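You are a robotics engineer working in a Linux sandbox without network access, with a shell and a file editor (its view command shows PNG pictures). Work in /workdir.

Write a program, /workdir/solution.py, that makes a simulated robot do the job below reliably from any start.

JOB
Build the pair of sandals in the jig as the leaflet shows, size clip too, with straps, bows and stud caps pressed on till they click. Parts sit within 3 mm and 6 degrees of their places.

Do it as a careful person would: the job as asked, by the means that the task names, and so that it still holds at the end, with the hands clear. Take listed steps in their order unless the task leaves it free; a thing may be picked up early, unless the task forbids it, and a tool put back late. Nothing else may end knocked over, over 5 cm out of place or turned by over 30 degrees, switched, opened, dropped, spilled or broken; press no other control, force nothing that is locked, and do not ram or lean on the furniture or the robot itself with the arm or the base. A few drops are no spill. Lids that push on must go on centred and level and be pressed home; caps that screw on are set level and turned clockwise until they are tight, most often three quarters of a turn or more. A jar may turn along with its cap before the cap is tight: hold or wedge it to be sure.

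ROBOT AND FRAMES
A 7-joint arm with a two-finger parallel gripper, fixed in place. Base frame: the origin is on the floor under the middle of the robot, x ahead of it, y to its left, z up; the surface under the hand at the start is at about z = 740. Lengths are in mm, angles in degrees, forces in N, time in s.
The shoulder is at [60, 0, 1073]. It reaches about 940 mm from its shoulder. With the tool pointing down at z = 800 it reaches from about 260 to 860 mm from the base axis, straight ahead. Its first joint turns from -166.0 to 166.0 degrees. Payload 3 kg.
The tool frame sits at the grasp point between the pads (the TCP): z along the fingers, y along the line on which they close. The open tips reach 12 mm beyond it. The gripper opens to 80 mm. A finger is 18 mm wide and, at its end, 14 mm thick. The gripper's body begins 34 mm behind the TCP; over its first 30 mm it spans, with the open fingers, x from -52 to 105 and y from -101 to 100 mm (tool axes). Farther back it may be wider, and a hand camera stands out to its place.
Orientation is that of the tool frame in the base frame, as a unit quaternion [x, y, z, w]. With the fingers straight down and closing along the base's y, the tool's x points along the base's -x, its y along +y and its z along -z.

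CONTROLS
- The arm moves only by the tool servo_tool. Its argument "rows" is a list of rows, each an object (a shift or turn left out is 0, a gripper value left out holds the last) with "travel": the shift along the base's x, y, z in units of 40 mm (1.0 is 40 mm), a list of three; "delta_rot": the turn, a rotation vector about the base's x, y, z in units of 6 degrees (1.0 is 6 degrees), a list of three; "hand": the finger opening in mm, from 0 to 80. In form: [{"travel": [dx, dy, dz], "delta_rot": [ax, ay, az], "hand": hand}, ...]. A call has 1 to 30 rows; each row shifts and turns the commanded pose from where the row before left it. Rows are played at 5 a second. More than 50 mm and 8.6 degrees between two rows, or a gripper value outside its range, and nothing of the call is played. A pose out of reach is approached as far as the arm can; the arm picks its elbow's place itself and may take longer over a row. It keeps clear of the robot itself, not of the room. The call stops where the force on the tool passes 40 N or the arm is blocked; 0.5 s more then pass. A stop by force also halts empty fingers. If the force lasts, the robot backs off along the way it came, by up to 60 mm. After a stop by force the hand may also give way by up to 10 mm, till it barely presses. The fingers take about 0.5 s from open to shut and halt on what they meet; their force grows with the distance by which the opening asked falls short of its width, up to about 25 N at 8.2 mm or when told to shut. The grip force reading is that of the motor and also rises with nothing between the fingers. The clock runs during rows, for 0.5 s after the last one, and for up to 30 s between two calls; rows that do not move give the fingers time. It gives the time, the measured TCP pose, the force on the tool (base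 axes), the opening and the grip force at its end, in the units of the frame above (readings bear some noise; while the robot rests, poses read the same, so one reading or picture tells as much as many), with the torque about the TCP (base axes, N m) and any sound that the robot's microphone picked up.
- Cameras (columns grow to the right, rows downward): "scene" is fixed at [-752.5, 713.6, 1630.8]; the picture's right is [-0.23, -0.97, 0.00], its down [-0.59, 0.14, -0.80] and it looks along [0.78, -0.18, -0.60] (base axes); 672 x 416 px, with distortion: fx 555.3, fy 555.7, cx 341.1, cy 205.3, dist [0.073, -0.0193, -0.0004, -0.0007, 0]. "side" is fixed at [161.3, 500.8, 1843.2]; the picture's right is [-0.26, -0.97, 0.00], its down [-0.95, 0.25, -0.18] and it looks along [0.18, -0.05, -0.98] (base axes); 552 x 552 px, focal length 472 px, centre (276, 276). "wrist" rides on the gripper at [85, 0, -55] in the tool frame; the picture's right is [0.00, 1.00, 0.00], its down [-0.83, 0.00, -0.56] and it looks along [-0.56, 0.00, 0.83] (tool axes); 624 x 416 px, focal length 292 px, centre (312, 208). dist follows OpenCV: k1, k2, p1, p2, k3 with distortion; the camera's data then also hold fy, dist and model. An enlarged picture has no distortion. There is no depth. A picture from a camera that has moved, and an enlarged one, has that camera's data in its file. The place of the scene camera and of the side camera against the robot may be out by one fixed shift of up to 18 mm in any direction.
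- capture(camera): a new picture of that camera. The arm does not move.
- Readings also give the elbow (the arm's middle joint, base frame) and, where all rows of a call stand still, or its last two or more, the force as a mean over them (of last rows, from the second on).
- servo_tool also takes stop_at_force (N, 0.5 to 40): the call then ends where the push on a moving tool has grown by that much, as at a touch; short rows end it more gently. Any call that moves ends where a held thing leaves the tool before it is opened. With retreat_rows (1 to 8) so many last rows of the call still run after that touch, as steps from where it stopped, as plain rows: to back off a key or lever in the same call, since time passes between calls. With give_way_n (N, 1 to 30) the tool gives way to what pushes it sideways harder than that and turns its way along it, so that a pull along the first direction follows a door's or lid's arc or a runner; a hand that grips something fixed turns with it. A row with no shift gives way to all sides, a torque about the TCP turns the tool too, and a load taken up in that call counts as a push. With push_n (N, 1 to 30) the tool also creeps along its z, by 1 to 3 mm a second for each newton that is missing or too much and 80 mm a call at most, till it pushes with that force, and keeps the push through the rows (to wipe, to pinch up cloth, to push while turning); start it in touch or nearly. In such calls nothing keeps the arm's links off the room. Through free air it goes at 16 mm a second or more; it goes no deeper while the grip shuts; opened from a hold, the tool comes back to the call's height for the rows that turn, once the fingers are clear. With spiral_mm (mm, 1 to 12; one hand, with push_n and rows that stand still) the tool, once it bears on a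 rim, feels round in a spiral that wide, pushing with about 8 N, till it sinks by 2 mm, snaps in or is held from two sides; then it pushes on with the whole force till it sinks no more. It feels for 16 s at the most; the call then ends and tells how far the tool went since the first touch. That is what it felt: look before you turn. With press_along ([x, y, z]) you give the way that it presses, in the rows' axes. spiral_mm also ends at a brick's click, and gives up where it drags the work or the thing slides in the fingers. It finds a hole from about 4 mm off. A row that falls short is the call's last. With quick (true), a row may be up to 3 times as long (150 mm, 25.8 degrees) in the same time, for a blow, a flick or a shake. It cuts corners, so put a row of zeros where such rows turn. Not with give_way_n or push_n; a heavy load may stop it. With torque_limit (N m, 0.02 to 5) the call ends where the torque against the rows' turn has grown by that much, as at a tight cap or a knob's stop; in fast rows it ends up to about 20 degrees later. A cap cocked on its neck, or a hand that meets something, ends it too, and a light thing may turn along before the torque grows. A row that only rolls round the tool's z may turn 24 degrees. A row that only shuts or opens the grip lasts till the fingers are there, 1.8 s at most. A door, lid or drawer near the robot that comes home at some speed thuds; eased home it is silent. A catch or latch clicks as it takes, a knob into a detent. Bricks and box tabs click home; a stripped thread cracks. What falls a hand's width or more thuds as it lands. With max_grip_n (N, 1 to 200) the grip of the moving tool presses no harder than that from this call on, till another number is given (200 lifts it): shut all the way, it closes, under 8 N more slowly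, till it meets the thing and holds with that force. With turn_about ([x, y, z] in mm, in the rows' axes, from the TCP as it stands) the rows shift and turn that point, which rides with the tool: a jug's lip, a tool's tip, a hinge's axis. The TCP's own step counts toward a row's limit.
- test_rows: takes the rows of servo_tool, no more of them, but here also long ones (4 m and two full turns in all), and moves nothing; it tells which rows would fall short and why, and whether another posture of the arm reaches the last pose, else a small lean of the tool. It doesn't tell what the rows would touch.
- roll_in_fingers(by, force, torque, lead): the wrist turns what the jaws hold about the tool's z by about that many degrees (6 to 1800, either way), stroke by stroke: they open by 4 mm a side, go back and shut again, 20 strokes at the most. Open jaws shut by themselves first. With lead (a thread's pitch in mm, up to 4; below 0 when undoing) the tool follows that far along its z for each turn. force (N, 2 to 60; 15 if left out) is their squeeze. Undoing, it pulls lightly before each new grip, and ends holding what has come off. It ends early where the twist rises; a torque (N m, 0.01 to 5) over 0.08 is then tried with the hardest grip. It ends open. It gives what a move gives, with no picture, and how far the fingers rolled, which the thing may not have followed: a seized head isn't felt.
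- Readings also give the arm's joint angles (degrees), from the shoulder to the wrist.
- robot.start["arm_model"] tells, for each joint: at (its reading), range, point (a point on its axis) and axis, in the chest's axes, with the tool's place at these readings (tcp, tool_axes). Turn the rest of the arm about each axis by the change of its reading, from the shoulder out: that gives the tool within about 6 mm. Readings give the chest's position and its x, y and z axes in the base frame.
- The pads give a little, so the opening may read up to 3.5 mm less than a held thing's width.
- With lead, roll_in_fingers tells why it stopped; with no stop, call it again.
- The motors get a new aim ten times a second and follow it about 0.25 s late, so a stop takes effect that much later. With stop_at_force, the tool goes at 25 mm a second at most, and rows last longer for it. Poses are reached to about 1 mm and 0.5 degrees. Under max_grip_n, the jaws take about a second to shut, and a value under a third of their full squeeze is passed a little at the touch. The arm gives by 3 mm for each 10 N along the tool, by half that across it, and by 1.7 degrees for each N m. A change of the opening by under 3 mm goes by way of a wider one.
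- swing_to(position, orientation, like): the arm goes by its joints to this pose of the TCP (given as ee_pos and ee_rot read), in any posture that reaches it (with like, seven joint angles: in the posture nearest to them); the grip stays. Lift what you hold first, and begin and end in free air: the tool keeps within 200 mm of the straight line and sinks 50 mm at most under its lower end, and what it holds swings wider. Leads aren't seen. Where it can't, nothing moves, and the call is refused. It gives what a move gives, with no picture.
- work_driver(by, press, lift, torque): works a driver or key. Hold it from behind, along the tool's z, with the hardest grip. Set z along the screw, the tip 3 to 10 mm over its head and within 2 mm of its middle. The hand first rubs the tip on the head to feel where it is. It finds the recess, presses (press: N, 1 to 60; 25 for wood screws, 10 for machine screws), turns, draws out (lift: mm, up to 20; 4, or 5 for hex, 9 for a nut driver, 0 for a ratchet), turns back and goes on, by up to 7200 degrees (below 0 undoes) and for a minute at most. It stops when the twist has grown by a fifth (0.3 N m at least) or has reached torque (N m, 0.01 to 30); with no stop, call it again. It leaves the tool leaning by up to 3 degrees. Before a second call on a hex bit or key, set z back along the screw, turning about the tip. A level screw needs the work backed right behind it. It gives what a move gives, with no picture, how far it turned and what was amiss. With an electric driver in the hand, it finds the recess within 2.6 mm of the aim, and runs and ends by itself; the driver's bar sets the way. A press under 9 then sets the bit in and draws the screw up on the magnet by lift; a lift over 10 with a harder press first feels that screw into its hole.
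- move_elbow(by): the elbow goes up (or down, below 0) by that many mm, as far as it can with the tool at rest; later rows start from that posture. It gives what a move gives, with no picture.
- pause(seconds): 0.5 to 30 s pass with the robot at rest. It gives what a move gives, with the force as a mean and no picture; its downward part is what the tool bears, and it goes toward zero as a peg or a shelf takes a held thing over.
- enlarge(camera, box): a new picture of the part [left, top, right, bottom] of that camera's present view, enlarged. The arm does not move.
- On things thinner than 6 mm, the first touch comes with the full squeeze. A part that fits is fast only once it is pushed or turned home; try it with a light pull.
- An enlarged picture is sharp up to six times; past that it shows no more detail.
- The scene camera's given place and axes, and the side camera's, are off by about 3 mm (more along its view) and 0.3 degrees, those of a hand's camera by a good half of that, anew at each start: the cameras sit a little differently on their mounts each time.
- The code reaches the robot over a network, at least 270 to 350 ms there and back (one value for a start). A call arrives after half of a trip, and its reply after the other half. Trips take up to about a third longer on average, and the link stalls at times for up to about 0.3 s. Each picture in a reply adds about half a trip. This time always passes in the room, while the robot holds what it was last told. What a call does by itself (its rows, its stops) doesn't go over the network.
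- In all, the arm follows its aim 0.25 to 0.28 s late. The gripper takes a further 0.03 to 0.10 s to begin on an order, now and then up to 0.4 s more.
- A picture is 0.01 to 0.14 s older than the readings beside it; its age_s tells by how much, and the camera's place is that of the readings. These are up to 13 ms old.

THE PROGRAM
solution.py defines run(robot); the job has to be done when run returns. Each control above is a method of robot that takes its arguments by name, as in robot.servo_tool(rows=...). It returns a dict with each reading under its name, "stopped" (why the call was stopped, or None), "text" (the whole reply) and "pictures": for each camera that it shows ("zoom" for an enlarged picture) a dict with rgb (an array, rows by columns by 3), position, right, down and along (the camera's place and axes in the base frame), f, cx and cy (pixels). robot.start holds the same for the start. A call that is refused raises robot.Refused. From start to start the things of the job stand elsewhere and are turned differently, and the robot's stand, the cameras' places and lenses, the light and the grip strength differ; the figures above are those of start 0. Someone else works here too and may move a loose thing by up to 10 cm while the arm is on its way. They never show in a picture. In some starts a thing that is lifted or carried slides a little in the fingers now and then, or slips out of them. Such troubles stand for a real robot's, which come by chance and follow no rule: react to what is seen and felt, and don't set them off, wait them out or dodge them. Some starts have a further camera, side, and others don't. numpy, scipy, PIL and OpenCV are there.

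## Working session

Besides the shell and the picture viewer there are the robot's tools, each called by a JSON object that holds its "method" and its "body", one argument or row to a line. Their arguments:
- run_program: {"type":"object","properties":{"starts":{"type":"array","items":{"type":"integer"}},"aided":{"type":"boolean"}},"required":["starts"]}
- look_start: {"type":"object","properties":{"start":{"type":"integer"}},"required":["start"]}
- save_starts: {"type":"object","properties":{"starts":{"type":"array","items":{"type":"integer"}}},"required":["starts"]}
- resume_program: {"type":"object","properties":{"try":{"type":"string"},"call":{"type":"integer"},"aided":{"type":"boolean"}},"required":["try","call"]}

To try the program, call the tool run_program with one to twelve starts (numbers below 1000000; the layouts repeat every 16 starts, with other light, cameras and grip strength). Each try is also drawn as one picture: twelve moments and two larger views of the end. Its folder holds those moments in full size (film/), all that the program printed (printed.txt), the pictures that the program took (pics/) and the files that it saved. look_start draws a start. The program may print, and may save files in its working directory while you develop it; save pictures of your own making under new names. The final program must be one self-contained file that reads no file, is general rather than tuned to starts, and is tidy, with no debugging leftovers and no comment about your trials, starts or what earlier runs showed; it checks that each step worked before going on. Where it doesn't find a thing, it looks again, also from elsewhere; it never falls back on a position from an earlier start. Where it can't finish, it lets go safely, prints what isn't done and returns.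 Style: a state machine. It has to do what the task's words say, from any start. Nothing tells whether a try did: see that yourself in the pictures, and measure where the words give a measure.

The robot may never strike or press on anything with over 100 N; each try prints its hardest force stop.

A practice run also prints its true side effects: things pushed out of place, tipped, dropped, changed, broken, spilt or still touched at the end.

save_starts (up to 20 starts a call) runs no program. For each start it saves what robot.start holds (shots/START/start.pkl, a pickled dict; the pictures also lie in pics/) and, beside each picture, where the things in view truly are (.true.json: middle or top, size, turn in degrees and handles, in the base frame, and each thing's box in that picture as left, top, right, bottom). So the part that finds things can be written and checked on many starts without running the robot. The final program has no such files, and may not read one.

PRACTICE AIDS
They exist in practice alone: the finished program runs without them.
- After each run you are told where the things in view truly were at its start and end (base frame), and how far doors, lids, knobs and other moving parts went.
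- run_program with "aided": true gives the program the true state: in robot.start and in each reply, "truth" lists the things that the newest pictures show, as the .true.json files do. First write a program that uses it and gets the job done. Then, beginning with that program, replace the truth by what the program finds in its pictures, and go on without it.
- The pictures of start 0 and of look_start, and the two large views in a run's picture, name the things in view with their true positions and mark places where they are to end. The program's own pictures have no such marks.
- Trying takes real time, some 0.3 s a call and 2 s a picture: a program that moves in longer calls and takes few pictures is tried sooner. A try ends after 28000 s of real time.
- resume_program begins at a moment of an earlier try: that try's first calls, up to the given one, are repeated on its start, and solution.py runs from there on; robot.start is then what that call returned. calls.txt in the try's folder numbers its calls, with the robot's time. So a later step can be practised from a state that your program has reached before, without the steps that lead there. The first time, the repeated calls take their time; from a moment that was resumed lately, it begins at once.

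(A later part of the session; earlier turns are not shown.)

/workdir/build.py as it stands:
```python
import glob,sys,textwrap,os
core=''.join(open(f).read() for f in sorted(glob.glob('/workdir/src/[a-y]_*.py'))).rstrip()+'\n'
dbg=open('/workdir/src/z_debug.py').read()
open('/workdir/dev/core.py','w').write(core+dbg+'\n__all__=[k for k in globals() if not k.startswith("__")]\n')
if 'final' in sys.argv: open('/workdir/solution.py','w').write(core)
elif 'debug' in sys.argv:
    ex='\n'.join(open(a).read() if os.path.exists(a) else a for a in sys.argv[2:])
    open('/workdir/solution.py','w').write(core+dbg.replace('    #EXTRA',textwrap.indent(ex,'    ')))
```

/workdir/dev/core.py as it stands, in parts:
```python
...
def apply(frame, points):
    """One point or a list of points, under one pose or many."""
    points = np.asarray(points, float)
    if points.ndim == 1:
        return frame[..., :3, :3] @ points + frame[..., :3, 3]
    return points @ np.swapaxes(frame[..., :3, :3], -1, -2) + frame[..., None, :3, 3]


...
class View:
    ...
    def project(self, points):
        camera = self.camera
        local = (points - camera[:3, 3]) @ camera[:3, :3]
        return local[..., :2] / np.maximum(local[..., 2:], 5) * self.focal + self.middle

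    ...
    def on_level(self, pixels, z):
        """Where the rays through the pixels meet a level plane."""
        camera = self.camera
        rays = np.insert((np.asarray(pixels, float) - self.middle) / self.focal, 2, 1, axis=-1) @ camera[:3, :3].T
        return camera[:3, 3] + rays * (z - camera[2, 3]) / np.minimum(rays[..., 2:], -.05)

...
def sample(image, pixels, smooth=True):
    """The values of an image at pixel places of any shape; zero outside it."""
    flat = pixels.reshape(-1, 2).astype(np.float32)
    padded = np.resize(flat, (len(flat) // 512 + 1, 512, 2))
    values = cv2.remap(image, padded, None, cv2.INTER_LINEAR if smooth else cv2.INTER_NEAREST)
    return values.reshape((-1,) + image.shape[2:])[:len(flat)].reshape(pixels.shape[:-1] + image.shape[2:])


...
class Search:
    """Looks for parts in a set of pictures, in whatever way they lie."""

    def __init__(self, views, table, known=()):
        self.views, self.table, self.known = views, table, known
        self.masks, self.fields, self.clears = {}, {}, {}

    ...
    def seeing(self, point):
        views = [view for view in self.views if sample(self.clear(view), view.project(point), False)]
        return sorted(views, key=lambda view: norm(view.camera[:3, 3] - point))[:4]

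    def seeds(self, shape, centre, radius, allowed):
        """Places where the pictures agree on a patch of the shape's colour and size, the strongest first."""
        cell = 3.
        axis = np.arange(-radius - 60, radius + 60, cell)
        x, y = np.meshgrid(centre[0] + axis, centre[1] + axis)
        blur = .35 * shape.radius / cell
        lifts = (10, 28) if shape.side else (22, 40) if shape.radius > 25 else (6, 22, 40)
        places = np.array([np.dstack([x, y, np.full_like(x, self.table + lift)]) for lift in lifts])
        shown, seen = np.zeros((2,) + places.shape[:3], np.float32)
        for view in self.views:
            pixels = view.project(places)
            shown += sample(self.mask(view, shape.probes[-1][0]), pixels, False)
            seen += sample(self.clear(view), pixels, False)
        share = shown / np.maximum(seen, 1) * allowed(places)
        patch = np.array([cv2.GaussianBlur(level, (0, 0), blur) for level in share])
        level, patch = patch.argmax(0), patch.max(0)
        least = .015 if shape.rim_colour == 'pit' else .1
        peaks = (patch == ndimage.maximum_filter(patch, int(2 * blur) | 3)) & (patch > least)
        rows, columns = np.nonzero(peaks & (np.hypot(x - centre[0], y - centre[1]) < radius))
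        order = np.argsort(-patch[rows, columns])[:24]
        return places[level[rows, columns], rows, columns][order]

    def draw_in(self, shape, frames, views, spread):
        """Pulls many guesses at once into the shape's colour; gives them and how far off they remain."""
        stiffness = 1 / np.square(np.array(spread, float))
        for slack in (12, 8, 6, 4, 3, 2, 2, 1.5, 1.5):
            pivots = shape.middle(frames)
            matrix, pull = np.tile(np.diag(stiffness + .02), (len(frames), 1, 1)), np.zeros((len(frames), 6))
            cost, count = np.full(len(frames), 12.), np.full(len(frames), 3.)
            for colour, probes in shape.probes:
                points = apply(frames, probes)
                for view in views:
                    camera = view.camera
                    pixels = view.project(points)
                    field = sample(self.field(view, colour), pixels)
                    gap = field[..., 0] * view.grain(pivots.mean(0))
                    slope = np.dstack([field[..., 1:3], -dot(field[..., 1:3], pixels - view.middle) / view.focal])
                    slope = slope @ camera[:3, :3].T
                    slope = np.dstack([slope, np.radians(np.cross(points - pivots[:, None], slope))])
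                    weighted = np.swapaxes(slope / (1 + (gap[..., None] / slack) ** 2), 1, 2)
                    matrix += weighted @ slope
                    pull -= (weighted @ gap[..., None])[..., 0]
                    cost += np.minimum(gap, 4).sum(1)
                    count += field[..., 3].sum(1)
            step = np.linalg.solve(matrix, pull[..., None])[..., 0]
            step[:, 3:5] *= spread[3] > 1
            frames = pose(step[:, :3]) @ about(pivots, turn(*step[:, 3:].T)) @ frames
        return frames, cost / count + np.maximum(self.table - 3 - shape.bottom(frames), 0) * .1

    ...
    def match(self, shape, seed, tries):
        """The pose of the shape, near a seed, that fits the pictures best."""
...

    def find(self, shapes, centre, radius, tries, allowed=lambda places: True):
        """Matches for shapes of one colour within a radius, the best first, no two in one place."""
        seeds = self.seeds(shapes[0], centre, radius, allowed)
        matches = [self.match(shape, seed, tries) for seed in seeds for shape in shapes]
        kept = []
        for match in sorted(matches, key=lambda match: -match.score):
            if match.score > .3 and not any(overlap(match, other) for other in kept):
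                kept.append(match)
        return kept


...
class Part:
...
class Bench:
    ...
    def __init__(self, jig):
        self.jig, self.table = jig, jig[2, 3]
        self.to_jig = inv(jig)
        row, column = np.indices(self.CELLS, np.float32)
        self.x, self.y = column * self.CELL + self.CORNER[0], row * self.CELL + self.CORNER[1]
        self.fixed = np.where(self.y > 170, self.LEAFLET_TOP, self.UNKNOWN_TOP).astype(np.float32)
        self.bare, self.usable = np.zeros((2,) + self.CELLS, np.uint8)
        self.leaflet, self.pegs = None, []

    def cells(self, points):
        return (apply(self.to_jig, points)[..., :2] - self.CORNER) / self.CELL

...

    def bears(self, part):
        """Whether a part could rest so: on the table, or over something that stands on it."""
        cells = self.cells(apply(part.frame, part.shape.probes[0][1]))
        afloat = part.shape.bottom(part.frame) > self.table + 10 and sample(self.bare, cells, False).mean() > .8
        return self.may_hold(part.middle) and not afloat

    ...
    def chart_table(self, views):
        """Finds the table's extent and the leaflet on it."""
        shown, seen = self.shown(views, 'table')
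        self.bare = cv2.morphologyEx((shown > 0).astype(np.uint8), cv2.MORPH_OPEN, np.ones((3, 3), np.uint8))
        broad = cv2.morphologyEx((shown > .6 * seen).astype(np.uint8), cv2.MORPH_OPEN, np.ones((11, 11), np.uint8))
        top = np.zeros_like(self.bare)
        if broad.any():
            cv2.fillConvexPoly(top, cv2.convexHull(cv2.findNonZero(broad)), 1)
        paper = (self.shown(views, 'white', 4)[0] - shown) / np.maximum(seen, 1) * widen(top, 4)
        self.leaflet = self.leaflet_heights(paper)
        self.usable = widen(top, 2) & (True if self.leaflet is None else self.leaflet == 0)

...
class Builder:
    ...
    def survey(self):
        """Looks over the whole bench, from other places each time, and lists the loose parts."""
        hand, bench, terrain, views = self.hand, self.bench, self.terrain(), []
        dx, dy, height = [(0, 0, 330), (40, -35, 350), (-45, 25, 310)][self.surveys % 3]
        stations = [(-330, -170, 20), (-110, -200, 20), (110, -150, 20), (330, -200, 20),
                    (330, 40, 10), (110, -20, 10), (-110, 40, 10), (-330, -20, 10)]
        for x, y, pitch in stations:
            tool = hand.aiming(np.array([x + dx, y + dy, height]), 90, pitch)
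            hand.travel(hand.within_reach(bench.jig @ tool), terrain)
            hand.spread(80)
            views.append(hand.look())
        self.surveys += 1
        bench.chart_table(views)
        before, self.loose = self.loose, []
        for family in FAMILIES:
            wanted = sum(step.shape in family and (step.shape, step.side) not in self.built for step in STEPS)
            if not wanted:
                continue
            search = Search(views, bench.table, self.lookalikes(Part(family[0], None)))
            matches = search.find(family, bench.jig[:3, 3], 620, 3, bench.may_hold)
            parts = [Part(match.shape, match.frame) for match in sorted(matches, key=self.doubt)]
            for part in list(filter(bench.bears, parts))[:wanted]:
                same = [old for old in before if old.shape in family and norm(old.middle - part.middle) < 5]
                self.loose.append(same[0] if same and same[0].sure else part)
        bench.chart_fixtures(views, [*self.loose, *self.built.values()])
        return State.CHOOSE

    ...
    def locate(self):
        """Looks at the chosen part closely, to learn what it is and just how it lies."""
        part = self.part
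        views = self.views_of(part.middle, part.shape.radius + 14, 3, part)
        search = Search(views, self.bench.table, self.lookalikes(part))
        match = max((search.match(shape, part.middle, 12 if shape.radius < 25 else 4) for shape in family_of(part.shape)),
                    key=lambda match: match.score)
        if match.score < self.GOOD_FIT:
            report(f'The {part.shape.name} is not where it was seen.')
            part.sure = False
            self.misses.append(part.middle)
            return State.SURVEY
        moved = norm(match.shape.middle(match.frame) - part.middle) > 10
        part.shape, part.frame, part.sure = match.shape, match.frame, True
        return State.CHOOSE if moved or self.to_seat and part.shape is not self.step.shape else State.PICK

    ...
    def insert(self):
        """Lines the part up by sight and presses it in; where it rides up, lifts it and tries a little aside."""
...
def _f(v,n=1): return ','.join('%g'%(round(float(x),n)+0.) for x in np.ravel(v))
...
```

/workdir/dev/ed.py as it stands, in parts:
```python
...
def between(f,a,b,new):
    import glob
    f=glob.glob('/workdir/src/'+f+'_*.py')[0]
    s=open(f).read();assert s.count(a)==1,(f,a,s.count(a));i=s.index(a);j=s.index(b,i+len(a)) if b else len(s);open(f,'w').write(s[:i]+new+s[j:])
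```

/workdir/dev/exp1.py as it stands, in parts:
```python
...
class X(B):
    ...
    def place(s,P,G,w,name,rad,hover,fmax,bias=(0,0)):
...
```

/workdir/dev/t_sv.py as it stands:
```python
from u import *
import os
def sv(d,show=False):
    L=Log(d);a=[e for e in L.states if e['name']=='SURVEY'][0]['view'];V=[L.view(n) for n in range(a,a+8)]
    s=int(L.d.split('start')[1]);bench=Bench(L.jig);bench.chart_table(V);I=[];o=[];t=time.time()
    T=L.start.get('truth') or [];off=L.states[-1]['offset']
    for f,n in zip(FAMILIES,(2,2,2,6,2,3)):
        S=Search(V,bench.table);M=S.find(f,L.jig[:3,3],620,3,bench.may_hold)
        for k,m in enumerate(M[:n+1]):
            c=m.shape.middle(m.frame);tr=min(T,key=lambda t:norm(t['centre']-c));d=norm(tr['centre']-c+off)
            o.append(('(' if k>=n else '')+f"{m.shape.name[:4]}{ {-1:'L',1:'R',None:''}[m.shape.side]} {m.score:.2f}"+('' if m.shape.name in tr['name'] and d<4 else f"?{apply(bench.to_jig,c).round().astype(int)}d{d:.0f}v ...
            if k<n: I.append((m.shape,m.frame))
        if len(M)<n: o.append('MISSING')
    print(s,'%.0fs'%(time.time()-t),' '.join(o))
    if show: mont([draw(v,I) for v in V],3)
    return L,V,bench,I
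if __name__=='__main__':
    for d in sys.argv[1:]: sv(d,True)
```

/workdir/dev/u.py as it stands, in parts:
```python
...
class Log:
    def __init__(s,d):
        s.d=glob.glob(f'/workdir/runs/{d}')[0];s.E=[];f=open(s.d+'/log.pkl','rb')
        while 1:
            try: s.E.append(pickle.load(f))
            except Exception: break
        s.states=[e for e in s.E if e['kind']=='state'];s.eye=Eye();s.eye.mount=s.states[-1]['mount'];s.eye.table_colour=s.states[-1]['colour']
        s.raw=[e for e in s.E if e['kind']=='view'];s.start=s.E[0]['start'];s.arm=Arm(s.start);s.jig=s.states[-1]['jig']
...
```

View /workdir/pics/a.png

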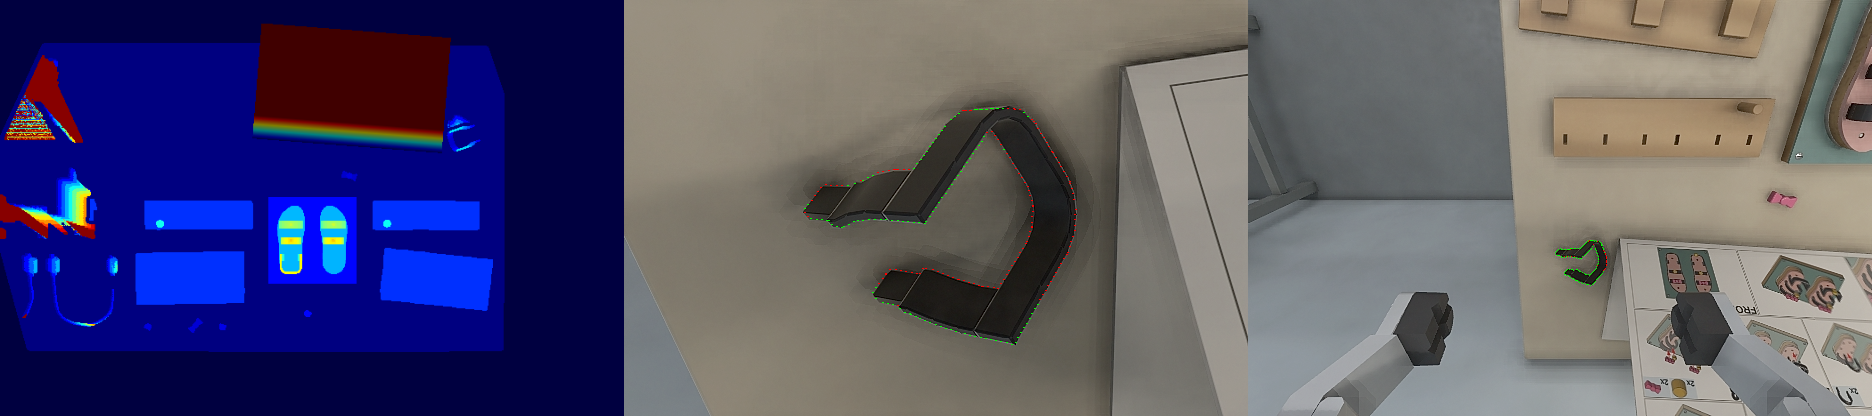

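```bash
cd /workdir && cat > /tmp/e.py <<'E'
import sys;sys.path.insert(0,'dev');from ed import *
sub('b','''    def __init__(self, views, table, known=()):
        self.views, self.table, self.known = views, table, known
''','''    def __init__(self, views, bench, known=()):
        self.views, self.bench, self.table, self.known = views, bench, bench.table, known
''')
between('b','    def seeds(self','    def draw_in','''    def seeds(self, shape):
        """Places where the pictures agree on a patch of the shape's colour and size, the strongest first."""
        bench = self.bench
        x, y = bench.x[::2, ::2], bench.y[::2, ::2]
        blur = .35 * shape.radius / (2 * bench.CELL)
        lifts = (10, 28) if shape.side else (22, 40) if shape.radius > 25 else (6, 22, 40)
        places = np.array([apply(bench.jig, np.dstack([x, y, np.full_like(x, lift)])) for lift in lifts])
        shown, seen = np.zeros((2,) + places.shape[:3], np.float32)
        for view in self.views:
            pixels = view.project(places)
            clear = sample(self.clear(view), pixels, False)
            shown += sample(self.mask(view, shape.probes[-1][0]) & bench.backdrop(view), pixels, False)
            seen += clear
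        share = shown / np.maximum(seen, 1) * bench.usable[::2, ::2]
        patch = np.array([cv2.GaussianBlur(level, (0, 0), blur) for level in share])
        level, patch = patch.argmax(0), patch.max(0)
        least = .015 if shape.rim_colour == 'pit' else .1
        rows, columns = np.nonzero((patch == ndimage.maximum_filter(patch, int(2 * blur) | 3)) & (patch > least))
        order = np.argsort(-patch[rows, columns])[:24]
        return places[level[rows, columns], rows, columns][order]

''')
sub('b','''            clear = sample(self.clear(view), pixels, False)
            shown += sample(self.mask(view, shape.probes[-1][0]) & bench.backdrop(view), pixels, False)
            seen += clear
''','''            shown += sample(self.mask(view, shape.probes[-1][0]) & bench.backdrop(view), pixels, False)
            seen += sample(self.clear(view), pixels, False)
''')
between('b','    def find(self','        kept = []','''    def find(self, shapes, tries):
        """Matches for shapes of one colour all over the bench, the best first, no two in one place."""
        matches = [self.match(shape, seed, tries) for seed in self.seeds(shapes[0]) for shape in shapes]
''')
sub('c','self.bare, self.usable = np.zeros((2,)','self.bare, self.top, self.usable = np.zeros((3,)')
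sub('c','''    def bears(self''','''    def backdrop(self, view):
        """The mask of where a picture has the table behind it."""
        coarse = np.dstack(np.meshgrid(*(np.arange(1.5, size, 4) for size in view.size)))
        mask = sample(self.top, self.cells(view.on_level(coarse, self.table)), False)
        return cv2.resize(cv2.erode(mask, np.ones((3, 3), np.uint8)), view.size, interpolation=cv2.INTER_NEAREST)

    def bears(self''')
sub('c','top = np.zeros_like(self.bare)','self.top = top = np.zeros_like(self.bare)')
sub('e','Search(views, bench.table,','Search(views, bench,')
sub('e','Search(views, self.bench.table,','Search(views, self.bench,')
sub('e','search.find(family, bench.jig[:3, 3], 620, 3, bench.may_hold)','search.find(family, 3)')
s=open('dev/t_sv.py').read().replace('Search(V,bench.table);M=S.find(f,L.jig[:3,3],620,3,bench.may_hold)','Search(V,bench);M=[m for m in S.find(f,3) if bench.bears(Part(m.shape,m.frame))]').replace('''f"?{apply(bench.to_jig,c).round().astype(int)}d{d:.0f}v{len(S.seeing(c))}".replace(' ',',')''','''f"?({_f(apply(bench.to_jig,c),0)})d{d:.0f}"''');open('dev/t_sv.py','w').write(s)
E
python3 /tmp/e.py; python3 build.py debug "Builder.choose=lambda s:State.DONE"; python3 dev/t_sv.py 011_start0 012_start1
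```

```text
0 8s outsL 0.85 outsR 0.84 (outsR 0.33?(-692,63,28)d358 midsR 0.71 midsL 0.65 footR 0.89 footL 0.88 heel 0.82 toe  0.79 toe  0.76 inst 0.67 inst 0.63 inst 0.49?(-691,15,41)d340 (heel 0.48?(-688,67,44)d356 bow 0.89 bow 0.77 stud 0.81 stud 0.75?(-201,-199,4)d62 stud 0.75?(-11,-168,9)d2 (size 0.71?(-523,143,19)d276
1 6s outsL 0.91 outsR 0.90 (outsR 0.39?(-658,32,59)d336 midsR 0.72 midsL 0.72 footR 0.93 footL 0.92 toe  0.82 heel 0.79 toe  0.78 inst 0.70?(-692,7,43)d359 toe  0.64?(-672,33,54)d349 inst 0.60 (inst 0.60 bow 0.88 bow 0.85 stud 0.84?(-22,134,8)d2 stud 0.77 stud 0.73?(-122,-204,5)d110 (stud 0.63?(-527,143,15)d280
```

{"method": "run_program", "body": {
  "starts": [2,4,5,6,7,10,13,14,15],
  "aided": true
}}

```text
start 2: the program ran to its end; ended at 65 s after 35 calls; force stops 0; side effects: none; picture: runs/014_start2/film.png
truly, at the start (base frame, mm): rubber outsole middle [650.0, 194.0, 772.0], turned -50.0 degrees; cork midsole middle [314.0, 547.0, 766.0], turned -44.0 degrees; pink footbed middle [767.0, 56.0, 762.0], turned -50.0 degrees; rubber outsole middle [379.0, 485.0, 772.0], turned -44.0 degrees; cork midsole middle [709.0, 125.0, 766.0], turned -50.0 degrees; pink footbed middle [248.0, 609.0, 762.0], turned -44.0 degrees; size clip middle [701.0, 541.0, 747.0], turned 15.0 degrees; heel strap middle [509.0, 671.0, 748.0], turned -74.0 degrees; instep strap middle [451.0, 630.0, 774.0], turned -44.0 degrees; toe strap middle [257.0, 428.0, 762.0], turned 58.0 degrees; pink bow middle [485.0, 232.0, 745.0], turned -130.0 degrees; gold stud cap middle [598.0, 242.0, 746.0], turned -146.0 degrees; heel strap middle [818.0, 398.0, 748.0], turned 146.0 degrees; instep strap middle [792.0, 257.0, 774.0], turned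 -45.0 degrees; toe strap middle [875.0, 328.0, 762.0], turned -66.0 degrees; pink bow middle [409.0, 385.0, 745.0], turned 75.0 degrees
truly, at the end (base frame, mm): rubber outsole middle [650.0, 194.0, 772.0], turned -50.0 degrees; cork midsole middle [314.0, 547.0, 766.0], turned -44.0 degrees; pink footbed middle [767.0, 56.0, 762.0], turned -50.0 degrees; rubber outsole middle [379.0, 485.0, 772.0], turned -44.0 degrees; cork midsole middle [709.0, 125.0, 766.0], turned -50.0 degrees; pink footbed middle [248.0, 609.0, 762.0], turned -44.0 degrees; size clip middle [701.0, 541.0, 747.0], turned 15.0 degrees; heel strap middle [509.0, 671.0, 748.0], turned -74.0 degrees; instep strap middle [451.0, 630.0, 774.0], turned -44.0 degrees; toe strap middle [257.0, 428.0, 762.0], turned 58.0 degrees; pink bow middle [485.0, 232.0, 745.0], turned -130.0 degrees; gold stud cap middle [598.0, 242.0, 746.0], turned -146.0 degrees; heel strap middle [818.0, 398.0, 748.0], turned 146.0 degrees; instep strap middle [792.0, 257.0, 774.0], turned -45.0 degrees; toe strap middle [875.0, 328.0, 762.0], turned -66.0 degrees; pink bow middle [409.0, 385.0, 745.0], turned 75.0 degrees
Not done: left outsole, right outsole, left midsole, right midsole, left footbed, right footbed, left toe strap, right toe strap, left instep strap, right instep strap, left heel strap, right heel strap, left bow, right bow, left stud cap, right stud cap, left size clip

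start 4: the program ran to its end; ended at 66 s after 36 calls; force stops 0; side effects: none; picture: runs/014_start4/film.png
truly, at the start (base frame, mm): rubber outsole middle [528.0, 330.0, 772.0], turned -44.0 degrees; cork midsole middle [218.0, 628.0, 766.0], turned -47.0 degrees; pink footbed middle [657.0, 205.0, 762.0], turned -44.0 degrees; rubber outsole middle [279.0, 563.0, 772.0], turned -47.0 degrees; cork midsole middle [592.0, 268.0, 766.0], turned -44.0 degrees; pink footbed middle [156.0, 694.0, 762.0], turned -47.0 degrees; size clip middle [417.0, 249.0, 747.0], turned -127.0 degrees; heel strap middle [375.0, 814.0, 748.0], turned 44.0 degrees; instep strap middle [340.0, 714.0, 774.0], turned -48.0 degrees; toe strap middle [337.0, 415.0, 762.0], turned -56.0 degrees; pink bow middle [571.0, 609.0, 745.0], turned -67.0 degrees; gold stud cap middle [159.0, 515.0, 746.0], turned 118.0 degrees; heel strap middle [701.0, 461.0, 748.0], turned -44.0 degrees; instep strap middle [710.0, 361.0, 774.0], turned -44.0 degrees; toe strap middle [504.0, 179.0, 762.0], turned -133.0 degrees; pink bow middle [416.0, 358.0, 745.0], turned -85.0 degrees
truly, at the end (base frame, mm): rubber outsole middle [528.0, 330.0, 772.0], turned -44.0 degrees; cork midsole middle [218.0, 628.0, 766.0], turned -47.0 degrees; pink footbed middle [657.0, 205.0, 762.0], turned -44.0 degrees; rubber outsole middle [279.0, 563.0, 772.0], turned -47.0 degrees; cork midsole middle [592.0, 268.0, 766.0], turned -44.0 degrees; pink footbed middle [156.0, 694.0, 762.0], turned -47.0 degrees; size clip middle [417.0, 249.0, 747.0], turned -127.0 degrees; heel strap middle [375.0, 814.0, 748.0], turned 44.0 degrees; instep strap middle [340.0, 714.0, 774.0], turned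 -48.0 degrees; toe strap middle [337.0, 415.0, 762.0], turned -56.0 degrees; pink bow middle [571.0, 609.0, 745.0], turned -67.0 degrees; gold stud cap middle [159.0, 515.0, 746.0], turned 118.0 degrees; heel strap middle [701.0, 461.0, 748.0], turned -44.0 degrees; instep strap middle [710.0, 361.0, 774.0], turned -44.0 degrees; toe strap middle [504.0, 179.0, 762.0], turned -133.0 degrees; pink bow middle [416.0, 358.0, 745.0], turned -85.0 degrees
Not done: left outsole, right outsole, left midsole, right midsole, left footbed, right footbed, left toe strap, right toe strap, left instep strap, right instep strap, left heel strap, right heel strap, left bow, right bow, left stud cap, right stud cap, left size clip

start 5: the program ran to its end; ended at 67 s after 35 calls; force stops 0; side effects: none; picture: runs/014_start5/film.png
truly, at the start (base frame, mm): rubber outsole middle [581.0, 204.0, 772.0], turned -45.0 degrees; cork midsole middle [285.0, 519.0, 766.0], turned -43.0 degrees; pink footbed middle [708.0, 76.0, 762.0], turned -45.0 degrees; rubber outsole middle [351.0, 458.0, 772.0], turned -43.0 degrees; cork midsole middle [644.0, 140.0, 766.0], turned -45.0 degrees; pink footbed middle [219.0, 580.0, 762.0], turned -43.0 degrees; size clip middle [584.0, 484.0, 747.0], turned -130.0 degrees; heel strap middle [358.0, 799.0, 748.0], turned -116.0 degrees; instep strap middle [377.0, 627.0, 774.0], turned -45.0 degrees; toe strap middle [591.0, 554.0, 762.0], turned 163.0 degrees; pink bow middle [471.0, 621.0, 745.0], turned -79.0 degrees; gold stud cap middle [564.0, 54.0, 746.0], turned 2.0 degrees; heel strap middle [679.0, 437.0, 748.0], turned -46.0 degrees; instep strap middle [721.0, 272.0, 774.0], turned -45.0 degrees;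 toe strap middle [879.0, 329.0, 762.0], turned -72.0 degrees; pink bow middle [360.0, 229.0, 745.0], turned -96.0 degrees
truly, at the end (base frame, mm): rubber outsole middle [581.0, 204.0, 772.0], turned -45.0 degrees; cork midsole middle [285.0, 519.0, 766.0], turned -43.0 degrees; pink footbed middle [708.0, 76.0, 762.0], turned -45.0 degrees; rubber outsole middle [351.0, 458.0, 772.0], turned -43.0 degrees; cork midsole middle [644.0, 140.0, 766.0], turned -45.0 degrees; pink footbed middle [219.0, 580.0, 762.0], turned -43.0 degrees; size clip middle [584.0, 484.0, 747.0], turned -130.0 degrees; heel strap middle [358.0, 799.0, 748.0], turned -116.0 degrees; instep strap middle [377.0, 627.0, 774.0], turned -45.0 degrees; toe strap middle [591.0, 554.0, 762.0], turned 163.0 degrees; pink bow middle [471.0, 621.0, 745.0], turned -79.0 degrees; gold stud cap middle [564.0, 54.0, 746.0], turned 2.0 degrees; heel strap middle [679.0, 437.0, 748.0], turned -46.0 degrees; instep strap middle [721.0, 272.0, 774.0], turned -45.0 degrees; toe strap middle [879.0, 329.0, 762.0], turned -72.0 degrees; pink bow middle [360.0, 229.0, 745.0], turned -96.0 degrees
Not done: left outsole, right outsole, left midsole, right midsole, left footbed, right footbed, left toe strap, right toe strap, left instep strap, right instep strap, left heel strap, right heel strap, left bow, right bow, left stud cap, right stud cap, left size clip

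start 6: the program ran to its end; ended at 67 s after 35 calls; force stops 0; side effects: none; picture: runs/014_start6/film.png
truly, at the start (base frame, mm): rubber outsole middle [603.0, 256.0, 772.0], turned -44.0 degrees; cork midsole middle [312.0, 543.0, 766.0], turned -46.0 degrees; pink footbed middle [732.0, 131.0, 762.0], turned -44.0 degrees; rubber outsole middle [374.0, 478.0, 772.0], turned -46.0 degrees; cork midsole middle [667.0, 194.0, 766.0], turned -44.0 degrees; pink footbed middle [249.0, 608.0, 762.0], turned -46.0 degrees; size clip middle [592.0, 99.0, 747.0], turned 107.0 degrees; heel strap middle [572.0, 608.0, 748.0], turned 40.0 degrees; instep strap middle [419.0, 651.0, 774.0], turned -41.0 degrees; toe strap middle [623.0, 560.0, 762.0], turned 127.0 degrees; pink bow middle [482.0, 299.0, 745.0], turned -56.0 degrees; gold stud cap middle [210.0, 498.0, 746.0], turned 88.0 degrees; heel strap middle [648.0, 465.0, 755.0], turned -65.0 degrees; instep strap middle [767.0, 314.0, 774.0], turned -46.0 degrees; toe strap middle [897.0, 300.0, 762.0], turned -10.0 degrees; pink bow middle [845.0, 365.0, 745.0], turned 94.0 degrees
truly, at the end (base frame, mm): rubber outsole middle [603.0, 256.0, 772.0], turned -44.0 degrees; cork midsole middle [312.0, 543.0, 766.0], turned -46.0 degrees; pink footbed middle [732.0, 131.0, 762.0], turned -44.0 degrees; rubber outsole middle [374.0, 478.0, 772.0], turned -46.0 degrees; cork midsole middle [667.0, 194.0, 766.0], turned -44.0 degrees; pink footbed middle [249.0, 608.0, 762.0], turned -46.0 degrees; size clip middle [592.0, 99.0, 747.0], turned 107.0 degrees; heel strap middle [572.0, 608.0, 748.0], turned 40.0 degrees; instep strap middle [419.0, 651.0, 774.0], turned -41.0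 degrees; toe strap middle [623.0, 560.0, 762.0], turned 127.0 degrees; pink bow middle [482.0, 299.0, 745.0], turned -56.0 degrees; gold stud cap middle [210.0, 498.0, 746.0], turned 88.0 degrees; heel strap middle [648.0, 465.0, 755.0], turned -65.0 degrees; instep strap middle [767.0, 314.0, 774.0], turned -46.0 degrees; toe strap middle [897.0, 300.0, 762.0], turned -10.0 degrees; pink bow middle [845.0, 365.0, 745.0], turned 94.0 degrees
Not done: left outsole, right outsole, left midsole, right midsole, left footbed, right footbed, left toe strap, right toe strap, left instep strap, right instep strap, left heel strap, right heel strap, left bow, right bow, left stud cap, right stud cap, left size clip

start 7: the program ran to its end; ended at 68 s after 35 calls; force stops 0; side effects: none; picture: runs/014_start7/film.png
truly, at the start (base frame, mm): rubber outsole middle [505.0, 224.0, 772.0], turned -46.0 degrees; cork midsole middle [182.0, 532.0, 766.0], turned -49.0 degrees; pink footbed middle [629.0, 94.0, 762.0], turned -46.0 degrees; rubber outsole middle [241.0, 465.0, 772.0], turned -49.0 degrees; cork midsole middle [567.0, 159.0, 766.0], turned -46.0 degrees; pink footbed middle [123.0, 600.0, 762.0], turned -49.0 degrees; size clip middle [535.0, 511.0, 747.0], turned 95.0 degrees; heel strap middle [303.0, 750.0, 748.0], turned 49.0 degrees; instep strap middle [318.0, 614.0, 774.0], turned -42.0 degrees; toe strap middle [396.0, 739.0, 762.0], turned 63.0 degrees; pink bow middle [330.0, 287.0, 745.0], turned -64.0 degrees; gold stud cap middle [69.0, 471.0, 746.0], turned 121.0 degrees; heel strap middle [836.0, 247.0, 748.0], turned 114.0 degrees; instep strap middle [671.0, 279.0, 774.0], turned -49.0 degrees; toe strap middle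 [793.0, 315.0, 762.0], turned 122.0 degrees; pink bow middle [248.0, 329.0, 745.0], turned -159.0 degrees
truly, at the end (base frame, mm): rubber outsole middle [505.0, 224.0, 772.0], turned -46.0 degrees; cork midsole middle [182.0, 532.0, 766.0], turned -49.0 degrees; pink footbed middle [629.0, 94.0, 762.0], turned -46.0 degrees; rubber outsole middle [241.0, 465.0, 772.0], turned -49.0 degrees; cork midsole middle [567.0, 159.0, 766.0], turned -46.0 degrees; pink footbed middle [123.0, 600.0, 762.0], turned -49.0 degrees; size clip middle [535.0, 511.0, 747.0], turned 95.0 degrees; heel strap middle [303.0, 750.0, 748.0], turned 49.0 degrees; instep strap middle [318.0, 614.0, 774.0], turned -42.0 degrees; toe strap middle [396.0, 739.0, 762.0], turned 63.0 degrees; pink bow middle [330.0, 287.0, 745.0], turned -64.0 degrees; gold stud cap middle [69.0, 471.0, 746.0], turned 121.0 degrees; heel strap middle [836.0, 247.0, 748.0], turned 114.0 degrees; instep strap middle [671.0, 279.0, 774.0], turned -49.0 degrees; toe strap middle [793.0, 315.0, 762.0], turned 122.0 degrees; pink bow middle [248.0, 329.0, 745.0], turned -159.0 degrees
Not done: left outsole, right outsole, left midsole, right midsole, left footbed, right footbed, left toe strap, right toe strap, left instep strap, right instep strap, left heel strap, right heel strap, left bow, right bow, left stud cap, right stud cap, left size clip

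start 10: the program ran to its end; ended at 70 s after 36 calls; force stops 0; side effects: none; picture: runs/014_start10/film.png
truly, at the start (base frame, mm): rubber outsole middle [416.0, 359.0, 772.0], turned -40.0 degrees; cork midsole middle [102.0, 667.0, 766.0], turned -57.0 degrees; pink footbed middle [553.0, 243.0, 762.0], turned -40.0 degrees; rubber outsole middle [151.0, 591.0, 772.0], turned -57.0 degrees; cork midsole middle [484.0, 301.0, 766.0], turned -40.0 degrees; pink footbed middle [53.0, 742.0, 762.0], turned -57.0 degrees; size clip middle [266.0, 448.0, 747.0], turned -125.0 degrees; heel strap middle [269.0, 794.0, 756.0], turned -30.0 degrees; instep strap middle [235.0, 769.0, 774.0], turned -45.0 degrees; toe strap middle [353.0, 744.0, 762.0], turned 165.0 degrees; pink bow middle [294.0, 409.0, 745.0], turned 51.0 degrees; gold stud cap middle [214.0, 447.0, 746.0], turned 12.0 degrees; heel strap middle [677.0, 497.0, 748.0], turned 16.0 degrees; instep strap middle [619.0, 402.0, 774.0], turned -45.0 degrees; toe strap middle [737.0, 475.0, 762.0], turned -146.0 degrees; pink bow middle [530.0, 579.0, 745.0], turned 44.0 degrees
truly, at the end (base frame, mm): rubber outsole middle [416.0, 359.0, 772.0], turned -40.0 degrees; cork midsole middle [102.0, 667.0, 766.0], turned -57.0 degrees; pink footbed middle [553.0, 243.0, 762.0], turned -40.0 degrees; rubber outsole middle [151.0, 591.0, 772.0], turned -57.0 degrees; cork midsole middle [484.0, 301.0, 766.0], turned -40.0 degrees; pink footbed middle [53.0, 742.0, 762.0], turned -57.0 degrees; size clip middle [266.0, 448.0, 747.0], turned -125.0 degrees; heel strap middle [269.0, 794.0, 756.0], turned -30.0 degrees; instep strap middle [235.0, 769.0, 774.0], turned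 -45.0 degrees; toe strap middle [353.0, 744.0, 762.0], turned 165.0 degrees; pink bow middle [294.0, 409.0, 745.0], turned 51.0 degrees; gold stud cap middle [214.0, 447.0, 746.0], turned 12.0 degrees; heel strap middle [677.0, 497.0, 748.0], turned 16.0 degrees; instep strap middle [619.0, 402.0, 774.0], turned -45.0 degrees; toe strap middle [737.0, 475.0, 762.0], turned -146.0 degrees; pink bow middle [530.0, 579.0, 745.0], turned 44.0 degrees
Not done: left outsole, right outsole, left midsole, right midsole, left footbed, right footbed, left toe strap, right toe strap, left instep strap, right instep strap, left heel strap, right heel strap, left bow, right bow, left stud cap, right stud cap, left size clip

start 13: the program ran to its end; ended at 70 s after 35 calls; force stops 0; side effects: none; picture: runs/014_start13/film.png
truly, at the start (base frame, mm): rubber outsole middle [512.0, 214.0, 772.0], turned -49.0 degrees; cork midsole middle [202.0, 517.0, 766.0], turned -43.0 degrees; pink footbed middle [630.0, 78.0, 762.0], turned -49.0 degrees; rubber outsole middle [267.0, 455.0, 772.0], turned -43.0 degrees; cork midsole middle [571.0, 146.0, 766.0], turned -49.0 degrees; pink footbed middle [136.0, 578.0, 762.0], turned -43.0 degrees; size clip middle [560.0, 519.0, 747.0], turned 4.0 degrees; heel strap middle [303.0, 737.0, 748.0], turned -44.0 degrees; instep strap middle [311.0, 626.0, 774.0], turned -40.0 degrees; toe strap middle [404.0, 714.0, 762.0], turned 11.0 degrees; pink bow middle [368.0, 214.0, 745.0], turned 41.0 degrees; gold stud cap middle [515.0, 507.0, 746.0], turned -29.0 degrees; heel strap middle [313.0, 372.0, 755.0], turned 169.0 degrees; instep strap middle [684.0, 302.0, 774.0], turned -35.0 degrees; toe strap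 middle [406.0, 157.0, 762.0], turned 143.0 degrees; pink bow middle [140.0, 384.0, 745.0], turned -125.0 degrees
truly, at the end (base frame, mm): rubber outsole middle [512.0, 214.0, 772.0], turned -49.0 degrees; cork midsole middle [202.0, 517.0, 766.0], turned -43.0 degrees; pink footbed middle [630.0, 78.0, 762.0], turned -49.0 degrees; rubber outsole middle [267.0, 455.0, 772.0], turned -43.0 degrees; cork midsole middle [571.0, 146.0, 766.0], turned -49.0 degrees; pink footbed middle [136.0, 578.0, 762.0], turned -43.0 degrees; size clip middle [560.0, 519.0, 747.0], turned 4.0 degrees; heel strap middle [303.0, 737.0, 748.0], turned -44.0 degrees; instep strap middle [311.0, 626.0, 774.0], turned -40.0 degrees; toe strap middle [404.0, 714.0, 762.0], turned 11.0 degrees; pink bow middle [368.0, 214.0, 745.0], turned 41.0 degrees; gold stud cap middle [515.0, 507.0, 746.0], turned -29.0 degrees; heel strap middle [313.0, 372.0, 755.0], turned 169.0 degrees; instep strap middle [684.0, 302.0, 774.0], turned -35.0 degrees; toe strap middle [406.0, 157.0, 762.0], turned 143.0 degrees; pink bow middle [140.0, 384.0, 745.0], turned -125.0 degrees
Not done: left outsole, right outsole, left midsole, right midsole, left footbed, right footbed, left toe strap, right toe strap, left instep strap, right instep strap, left heel strap, right heel strap, left bow, right bow, left stud cap, right stud cap, left size clip

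start 14: the program ran to its end; ended at 70 s after 36 calls; force stops 0; side effects: none; picture: runs/014_start14/film.png
truly, at the start (base frame, mm): rubber outsole middle [265.0, 323.0, 772.0], turned -45.0 degrees; cork midsole middle [-29.0, 683.0, 766.0], turned -44.0 degrees; pink footbed middle [392.0, 196.0, 762.0], turned -45.0 degrees; rubber outsole middle [36.0, 621.0, 772.0], turned -44.0 degrees; cork midsole middle [328.0, 260.0, 766.0], turned -45.0 degrees; pink footbed middle [-95.0, 745.0, 762.0], turned -44.0 degrees; size clip middle [354.0, 571.0, 747.0], turned -54.0 degrees; heel strap middle [251.0, 642.0, 755.0], turned -40.0 degrees; instep strap middle [130.0, 810.0, 774.0], turned -27.0 degrees; toe strap middle [64.0, 479.0, 762.0], turned -26.0 degrees; pink bow middle [-26.0, 538.0, 745.0], turned 55.0 degrees; gold stud cap middle [361.0, 661.0, 746.0], turned 111.0 degrees; heel strap middle [585.0, 444.0, 748.0], turned -14.0 degrees; instep strap middle [433.0, 411.0, 774.0], turned -46.0 degrees; toe strap middle [516.0, 275.0, 762.0], turned -123.0 degrees; pink bow middle [391.0, 521.0, 745.0], turned -36.0 degrees
truly, at the end (base frame, mm): rubber outsole middle [265.0, 323.0, 772.0], turned -45.0 degrees; cork midsole middle [-29.0, 683.0, 766.0], turned -44.0 degrees; pink footbed middle [392.0, 196.0, 762.0], turned -45.0 degrees; rubber outsole middle [36.0, 621.0, 772.0], turned -44.0 degrees; cork midsole middle [328.0, 260.0, 766.0], turned -45.0 degrees; pink footbed middle [-95.0, 745.0, 762.0], turned -44.0 degrees; size clip middle [354.0, 571.0, 747.0], turned -54.0 degrees; heel strap middle [251.0, 642.0, 755.0], turned -40.0 degrees; instep strap middle [130.0, 810.0, 774.0], turned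 -27.0 degrees; toe strap middle [64.0, 479.0, 762.0], turned -26.0 degrees; pink bow middle [-26.0, 538.0, 745.0], turned 55.0 degrees; gold stud cap middle [361.0, 661.0, 746.0], turned 111.0 degrees; heel strap middle [585.0, 444.0, 748.0], turned -14.0 degrees; instep strap middle [433.0, 411.0, 774.0], turned -46.0 degrees; toe strap middle [516.0, 275.0, 762.0], turned -123.0 degrees; pink bow middle [391.0, 521.0, 745.0], turned -36.0 degrees
Not done: left outsole, right outsole, left midsole, right midsole, left footbed, right footbed, left toe strap, right toe strap, left instep strap, right instep strap, left heel strap, right heel strap, left bow, right bow, left stud cap, right stud cap, left size clip

start 15: the program ran to its end; ended at 69 s after 35 calls; force stops 0; side effects: none; picture: runs/014_start15/film.png
truly, at the start (base frame, mm): rubber outsole middle [524.0, 241.0, 772.0], turned -41.0 degrees; cork midsole middle [219.0, 544.0, 766.0], turned -36.0 degrees; pink footbed middle [660.0, 123.0, 762.0], turned -41.0 degrees; rubber outsole middle [291.0, 491.0, 772.0], turned -36.0 degrees; cork midsole middle [592.0, 182.0, 766.0], turned -41.0 degrees; pink footbed middle [146.0, 597.0, 762.0], turned -36.0 degrees; size clip middle [354.0, 270.0, 747.0], turned -143.0 degrees; heel strap middle [384.0, 721.0, 748.0], turned 78.0 degrees; instep strap middle [345.0, 648.0, 774.0], turned -44.0 degrees; toe strap middle [304.0, 788.0, 762.0], turned -127.0 degrees; pink bow middle [335.0, 333.0, 745.0], turned -127.0 degrees; gold stud cap middle [130.0, 462.0, 746.0], turned 32.0 degrees; heel strap middle [600.0, 358.0, 756.0], turned 139.0 degrees; instep strap middle [721.0, 331.0, 774.0], turned -27.0 degrees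; toe strap middle [605.0, 500.0, 762.0], turned 161.0 degrees; pink bow middle [387.0, 242.0, 745.0], turned -140.0 degrees
truly, at the end (base frame, mm): rubber outsole middle [524.0, 241.0, 772.0], turned -41.0 degrees; cork midsole middle [219.0, 544.0, 766.0], turned -36.0 degrees; pink footbed middle [660.0, 123.0, 762.0], turned -41.0 degrees; rubber outsole middle [291.0, 491.0, 772.0], turned -36.0 degrees; cork midsole middle [592.0, 182.0, 766.0], turned -41.0 degrees; pink footbed middle [146.0, 597.0, 762.0], turned -36.0 degrees; size clip middle [354.0, 270.0, 747.0], turned -143.0 degrees; heel strap middle [384.0, 721.0, 748.0], turned 78.0 degrees; instep strap middle [345.0, 648.0, 774.0], turned -44.0 degrees; toe strap middle [304.0, 788.0, 762.0], turned -127.0 degrees; pink bow middle [335.0, 333.0, 745.0], turned -127.0 degrees; gold stud cap middle [130.0, 462.0, 746.0], turned 32.0 degrees; heel strap middle [600.0, 358.0, 756.0], turned 139.0 degrees; instep strap middle [721.0, 331.0, 774.0], turned -27.0 degrees; toe strap middle [605.0, 500.0, 762.0], turned 161.0 degrees; pink bow middle [387.0, 242.0, 745.0], turned -140.0 degrees
Not done: left outsole, right outsole, left midsole, right midsole, left footbed, right footbed, left toe strap, right toe strap, left instep strap, right instep strap, left heel strap, right heel strap, left bow, right bow, left stud cap, right stud cap, left size clip
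```

```bash
cd /workdir; ls runs | tail -9 | tr '\n' ' '; tail -qn1 runs/0{14..22}*/out.txt | tr '\n' ' '; python3 dev/t_sv.py $(ls runs | tail -9)
```

```text
014_start10 014_start13 014_start14 014_start15 014_start2 014_start4 014_start5 014_start6 014_start7 end 58s calls 36 end 51s calls 35 end 59s calls 36 end 53s calls 35 end 60s calls 35 end 58s calls 36 end 60s calls 35 end 52s calls 35 end 58s calls 35 10 8s outsL 0.93 outsR 0.91 (outsR 0.33?(-687,72,28)d353 midsL 0.69 MISSING footR 0.93 footL 0.91 heel 0.88 toe  0.88 toe  0.72 inst 0.64 inst 0.63?(-698,11,36)d343 inst 0.53 (toe  0.49?(-529,24,143)d227 bow 0.85 bow 0.78 stud 0.82 stud 0.81?(-9,-136,9)d2 stud 0.76?(21,135,5)d65 (stud 0.62?(-536,155,5)d288
13 7s outsL 0.88 outsR 0.86 (outsR 0.41?(-576,18,115)d271 midsL 0.74 midsR 0.71 footR 0.93 footL 0.93 toe  0.76 toe  0.76 heel 0.74 heel 0.69 inst 0.68 inst 0.66 (heel 0.47?(-698,14,36)d369 bow 0.87 bow 0.86 stud 0.81?(-2,173,8)d2 stud 0.80 stud 0.75?(-86,-206,6)d102 (size 0.68?(-530,146,9)d193
14 8s outsR 0.92 outsL 0.91 (outsR 0.35?(-629,55,23)d288 midsR 0.74 midsL 0.71 footR 0.94 footL 0.92 heel 0.78 toe  0.77 toe  0.69 heel 0.65 inst 0.59 MISSING bow 0.88 bow 0.83 stud 0.84?(66,112,9)d3 stud 0.76 stud 0.74?(-123,14,5)d102 (stud 0.62?(-532,149,11)d273
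15 7s outsL 0.85 outsR 0.77 midsL 0.69 midsL 0.52 footR 0.86 footL 0.85 toe  0.72 toe  0.67 heel 0.63 heel 0.60 heel 0.56?(-681,34,51)d327 inst 0.56 (inst 0.54 bow 0.76 bow 0.73 stud 0.73 stud 0.71?(323,-196,4)d112 stud 0.69?(28,-198,8)d1 (size 0.65?(-531,151,6)d161
2 9s outsL 0.84 outsR 0.81 midsR 0.73 midsL 0.66 footL 0.91 footR 0.89 toe  0.81 heel 0.81 toe  0.78 heel 0.69 inst 0.63 inst 0.62 (inst 0.55?(-688,90,41)d349 bow 0.85 bow 0.78 stud 0.78?(-18,188,8)d2 stud 0.74 size 0.70?(-525,144,16)d266 (stud 0.70?(-92,-204,4)d79
4 8s outsL 0.91 outsR 0.89 (outsR 0.33?(-634,56,40)d310 midsL 0.73 MISSING footL 0.93 footR 0.92 heel 0.90 toe  0.87 heel 0.85 toe  0.78 inst 0.72 inst 0.70 (heel 0.51?(-661,-3,69)d316 bow 0.86 bow 0.86 stud 0.82 stud 0.82?(202,-203,5)d50 stud 0.78?(139,-219,10)d3 (stud 0.66?(-527,146,17)d237
5 8s outsL 0.82 outsR 0.77 (outsL 0.31?(-676,58,41)d312 midsL 0.69 MISSING footR 0.89 footL 0.83 heel 0.87 heel 0.71 toe  0.71 inst 0.61 heel 0.56?(-657,14,87)d324 inst 0.55 (heel 0.54?(-582,24,135)d278 bow 0.73 bow 0.70 stud 0.77?(-8,115,8)d1 stud 0.74?(23,-172,4)d52 stud 0.70 (stud 0.66?(-525,145,17)d139
6 8s outsL 0.91 outsR 0.81 (outsL 0.33?(-672,54,51)d368 MISSING footR 0.91 footL 0.89 toe  0.82 heel 0.80 heel 0.72 inst 0.69 toe  0.67 inst 0.63 (inst 0.54?(-482,64,26)d210 bow 0.84 bow 0.76 stud 0.79?(196,-224,5)d78 stud 0.78?(268,-202,10)d4 stud 0.77 (size 0.69?(-532,148,7)d300
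7 7s outsR 0.90 outsL 0.89 (outsL 0.39?(-610,36,99)d279 midsR 0.71 midsL 0.69 footR 0.94 footL 0.92 heel 0.90 heel 0.88 toe  0.86 heel 0.83?(-688,21,37)d336 toe  0.79 inst 0.72 (inst 0.72 bow 0.87 bow 0.87 stud 0.82?(-14,149,7)d1 stud 0.79?(83,-149,4)d83 stud 0.75 (size 0.65?(-528,147,12)d182tail: cannot open 'runs/015*/out.txt' for reading: No such file or directory
tail: cannot open 'runs/016*/out.txt' for reading: No such file or directory
tail: cannot open 'runs/017*/out.txt' for reading: No such file or directory
tail: cannot open 'runs/018*/out.txt' for reading: No such file or directory
tail: cannot open 'runs/019*/out.txt' for reading: No such file or directory
tail: cannot open 'runs/020*/out.txt' for reading: No such file or directory
tail: cannot open 'runs/021*/out.txt' for reading: No such file or directory
tail: cannot open 'runs/022*/out.txt' for reading: No such file or directory
```

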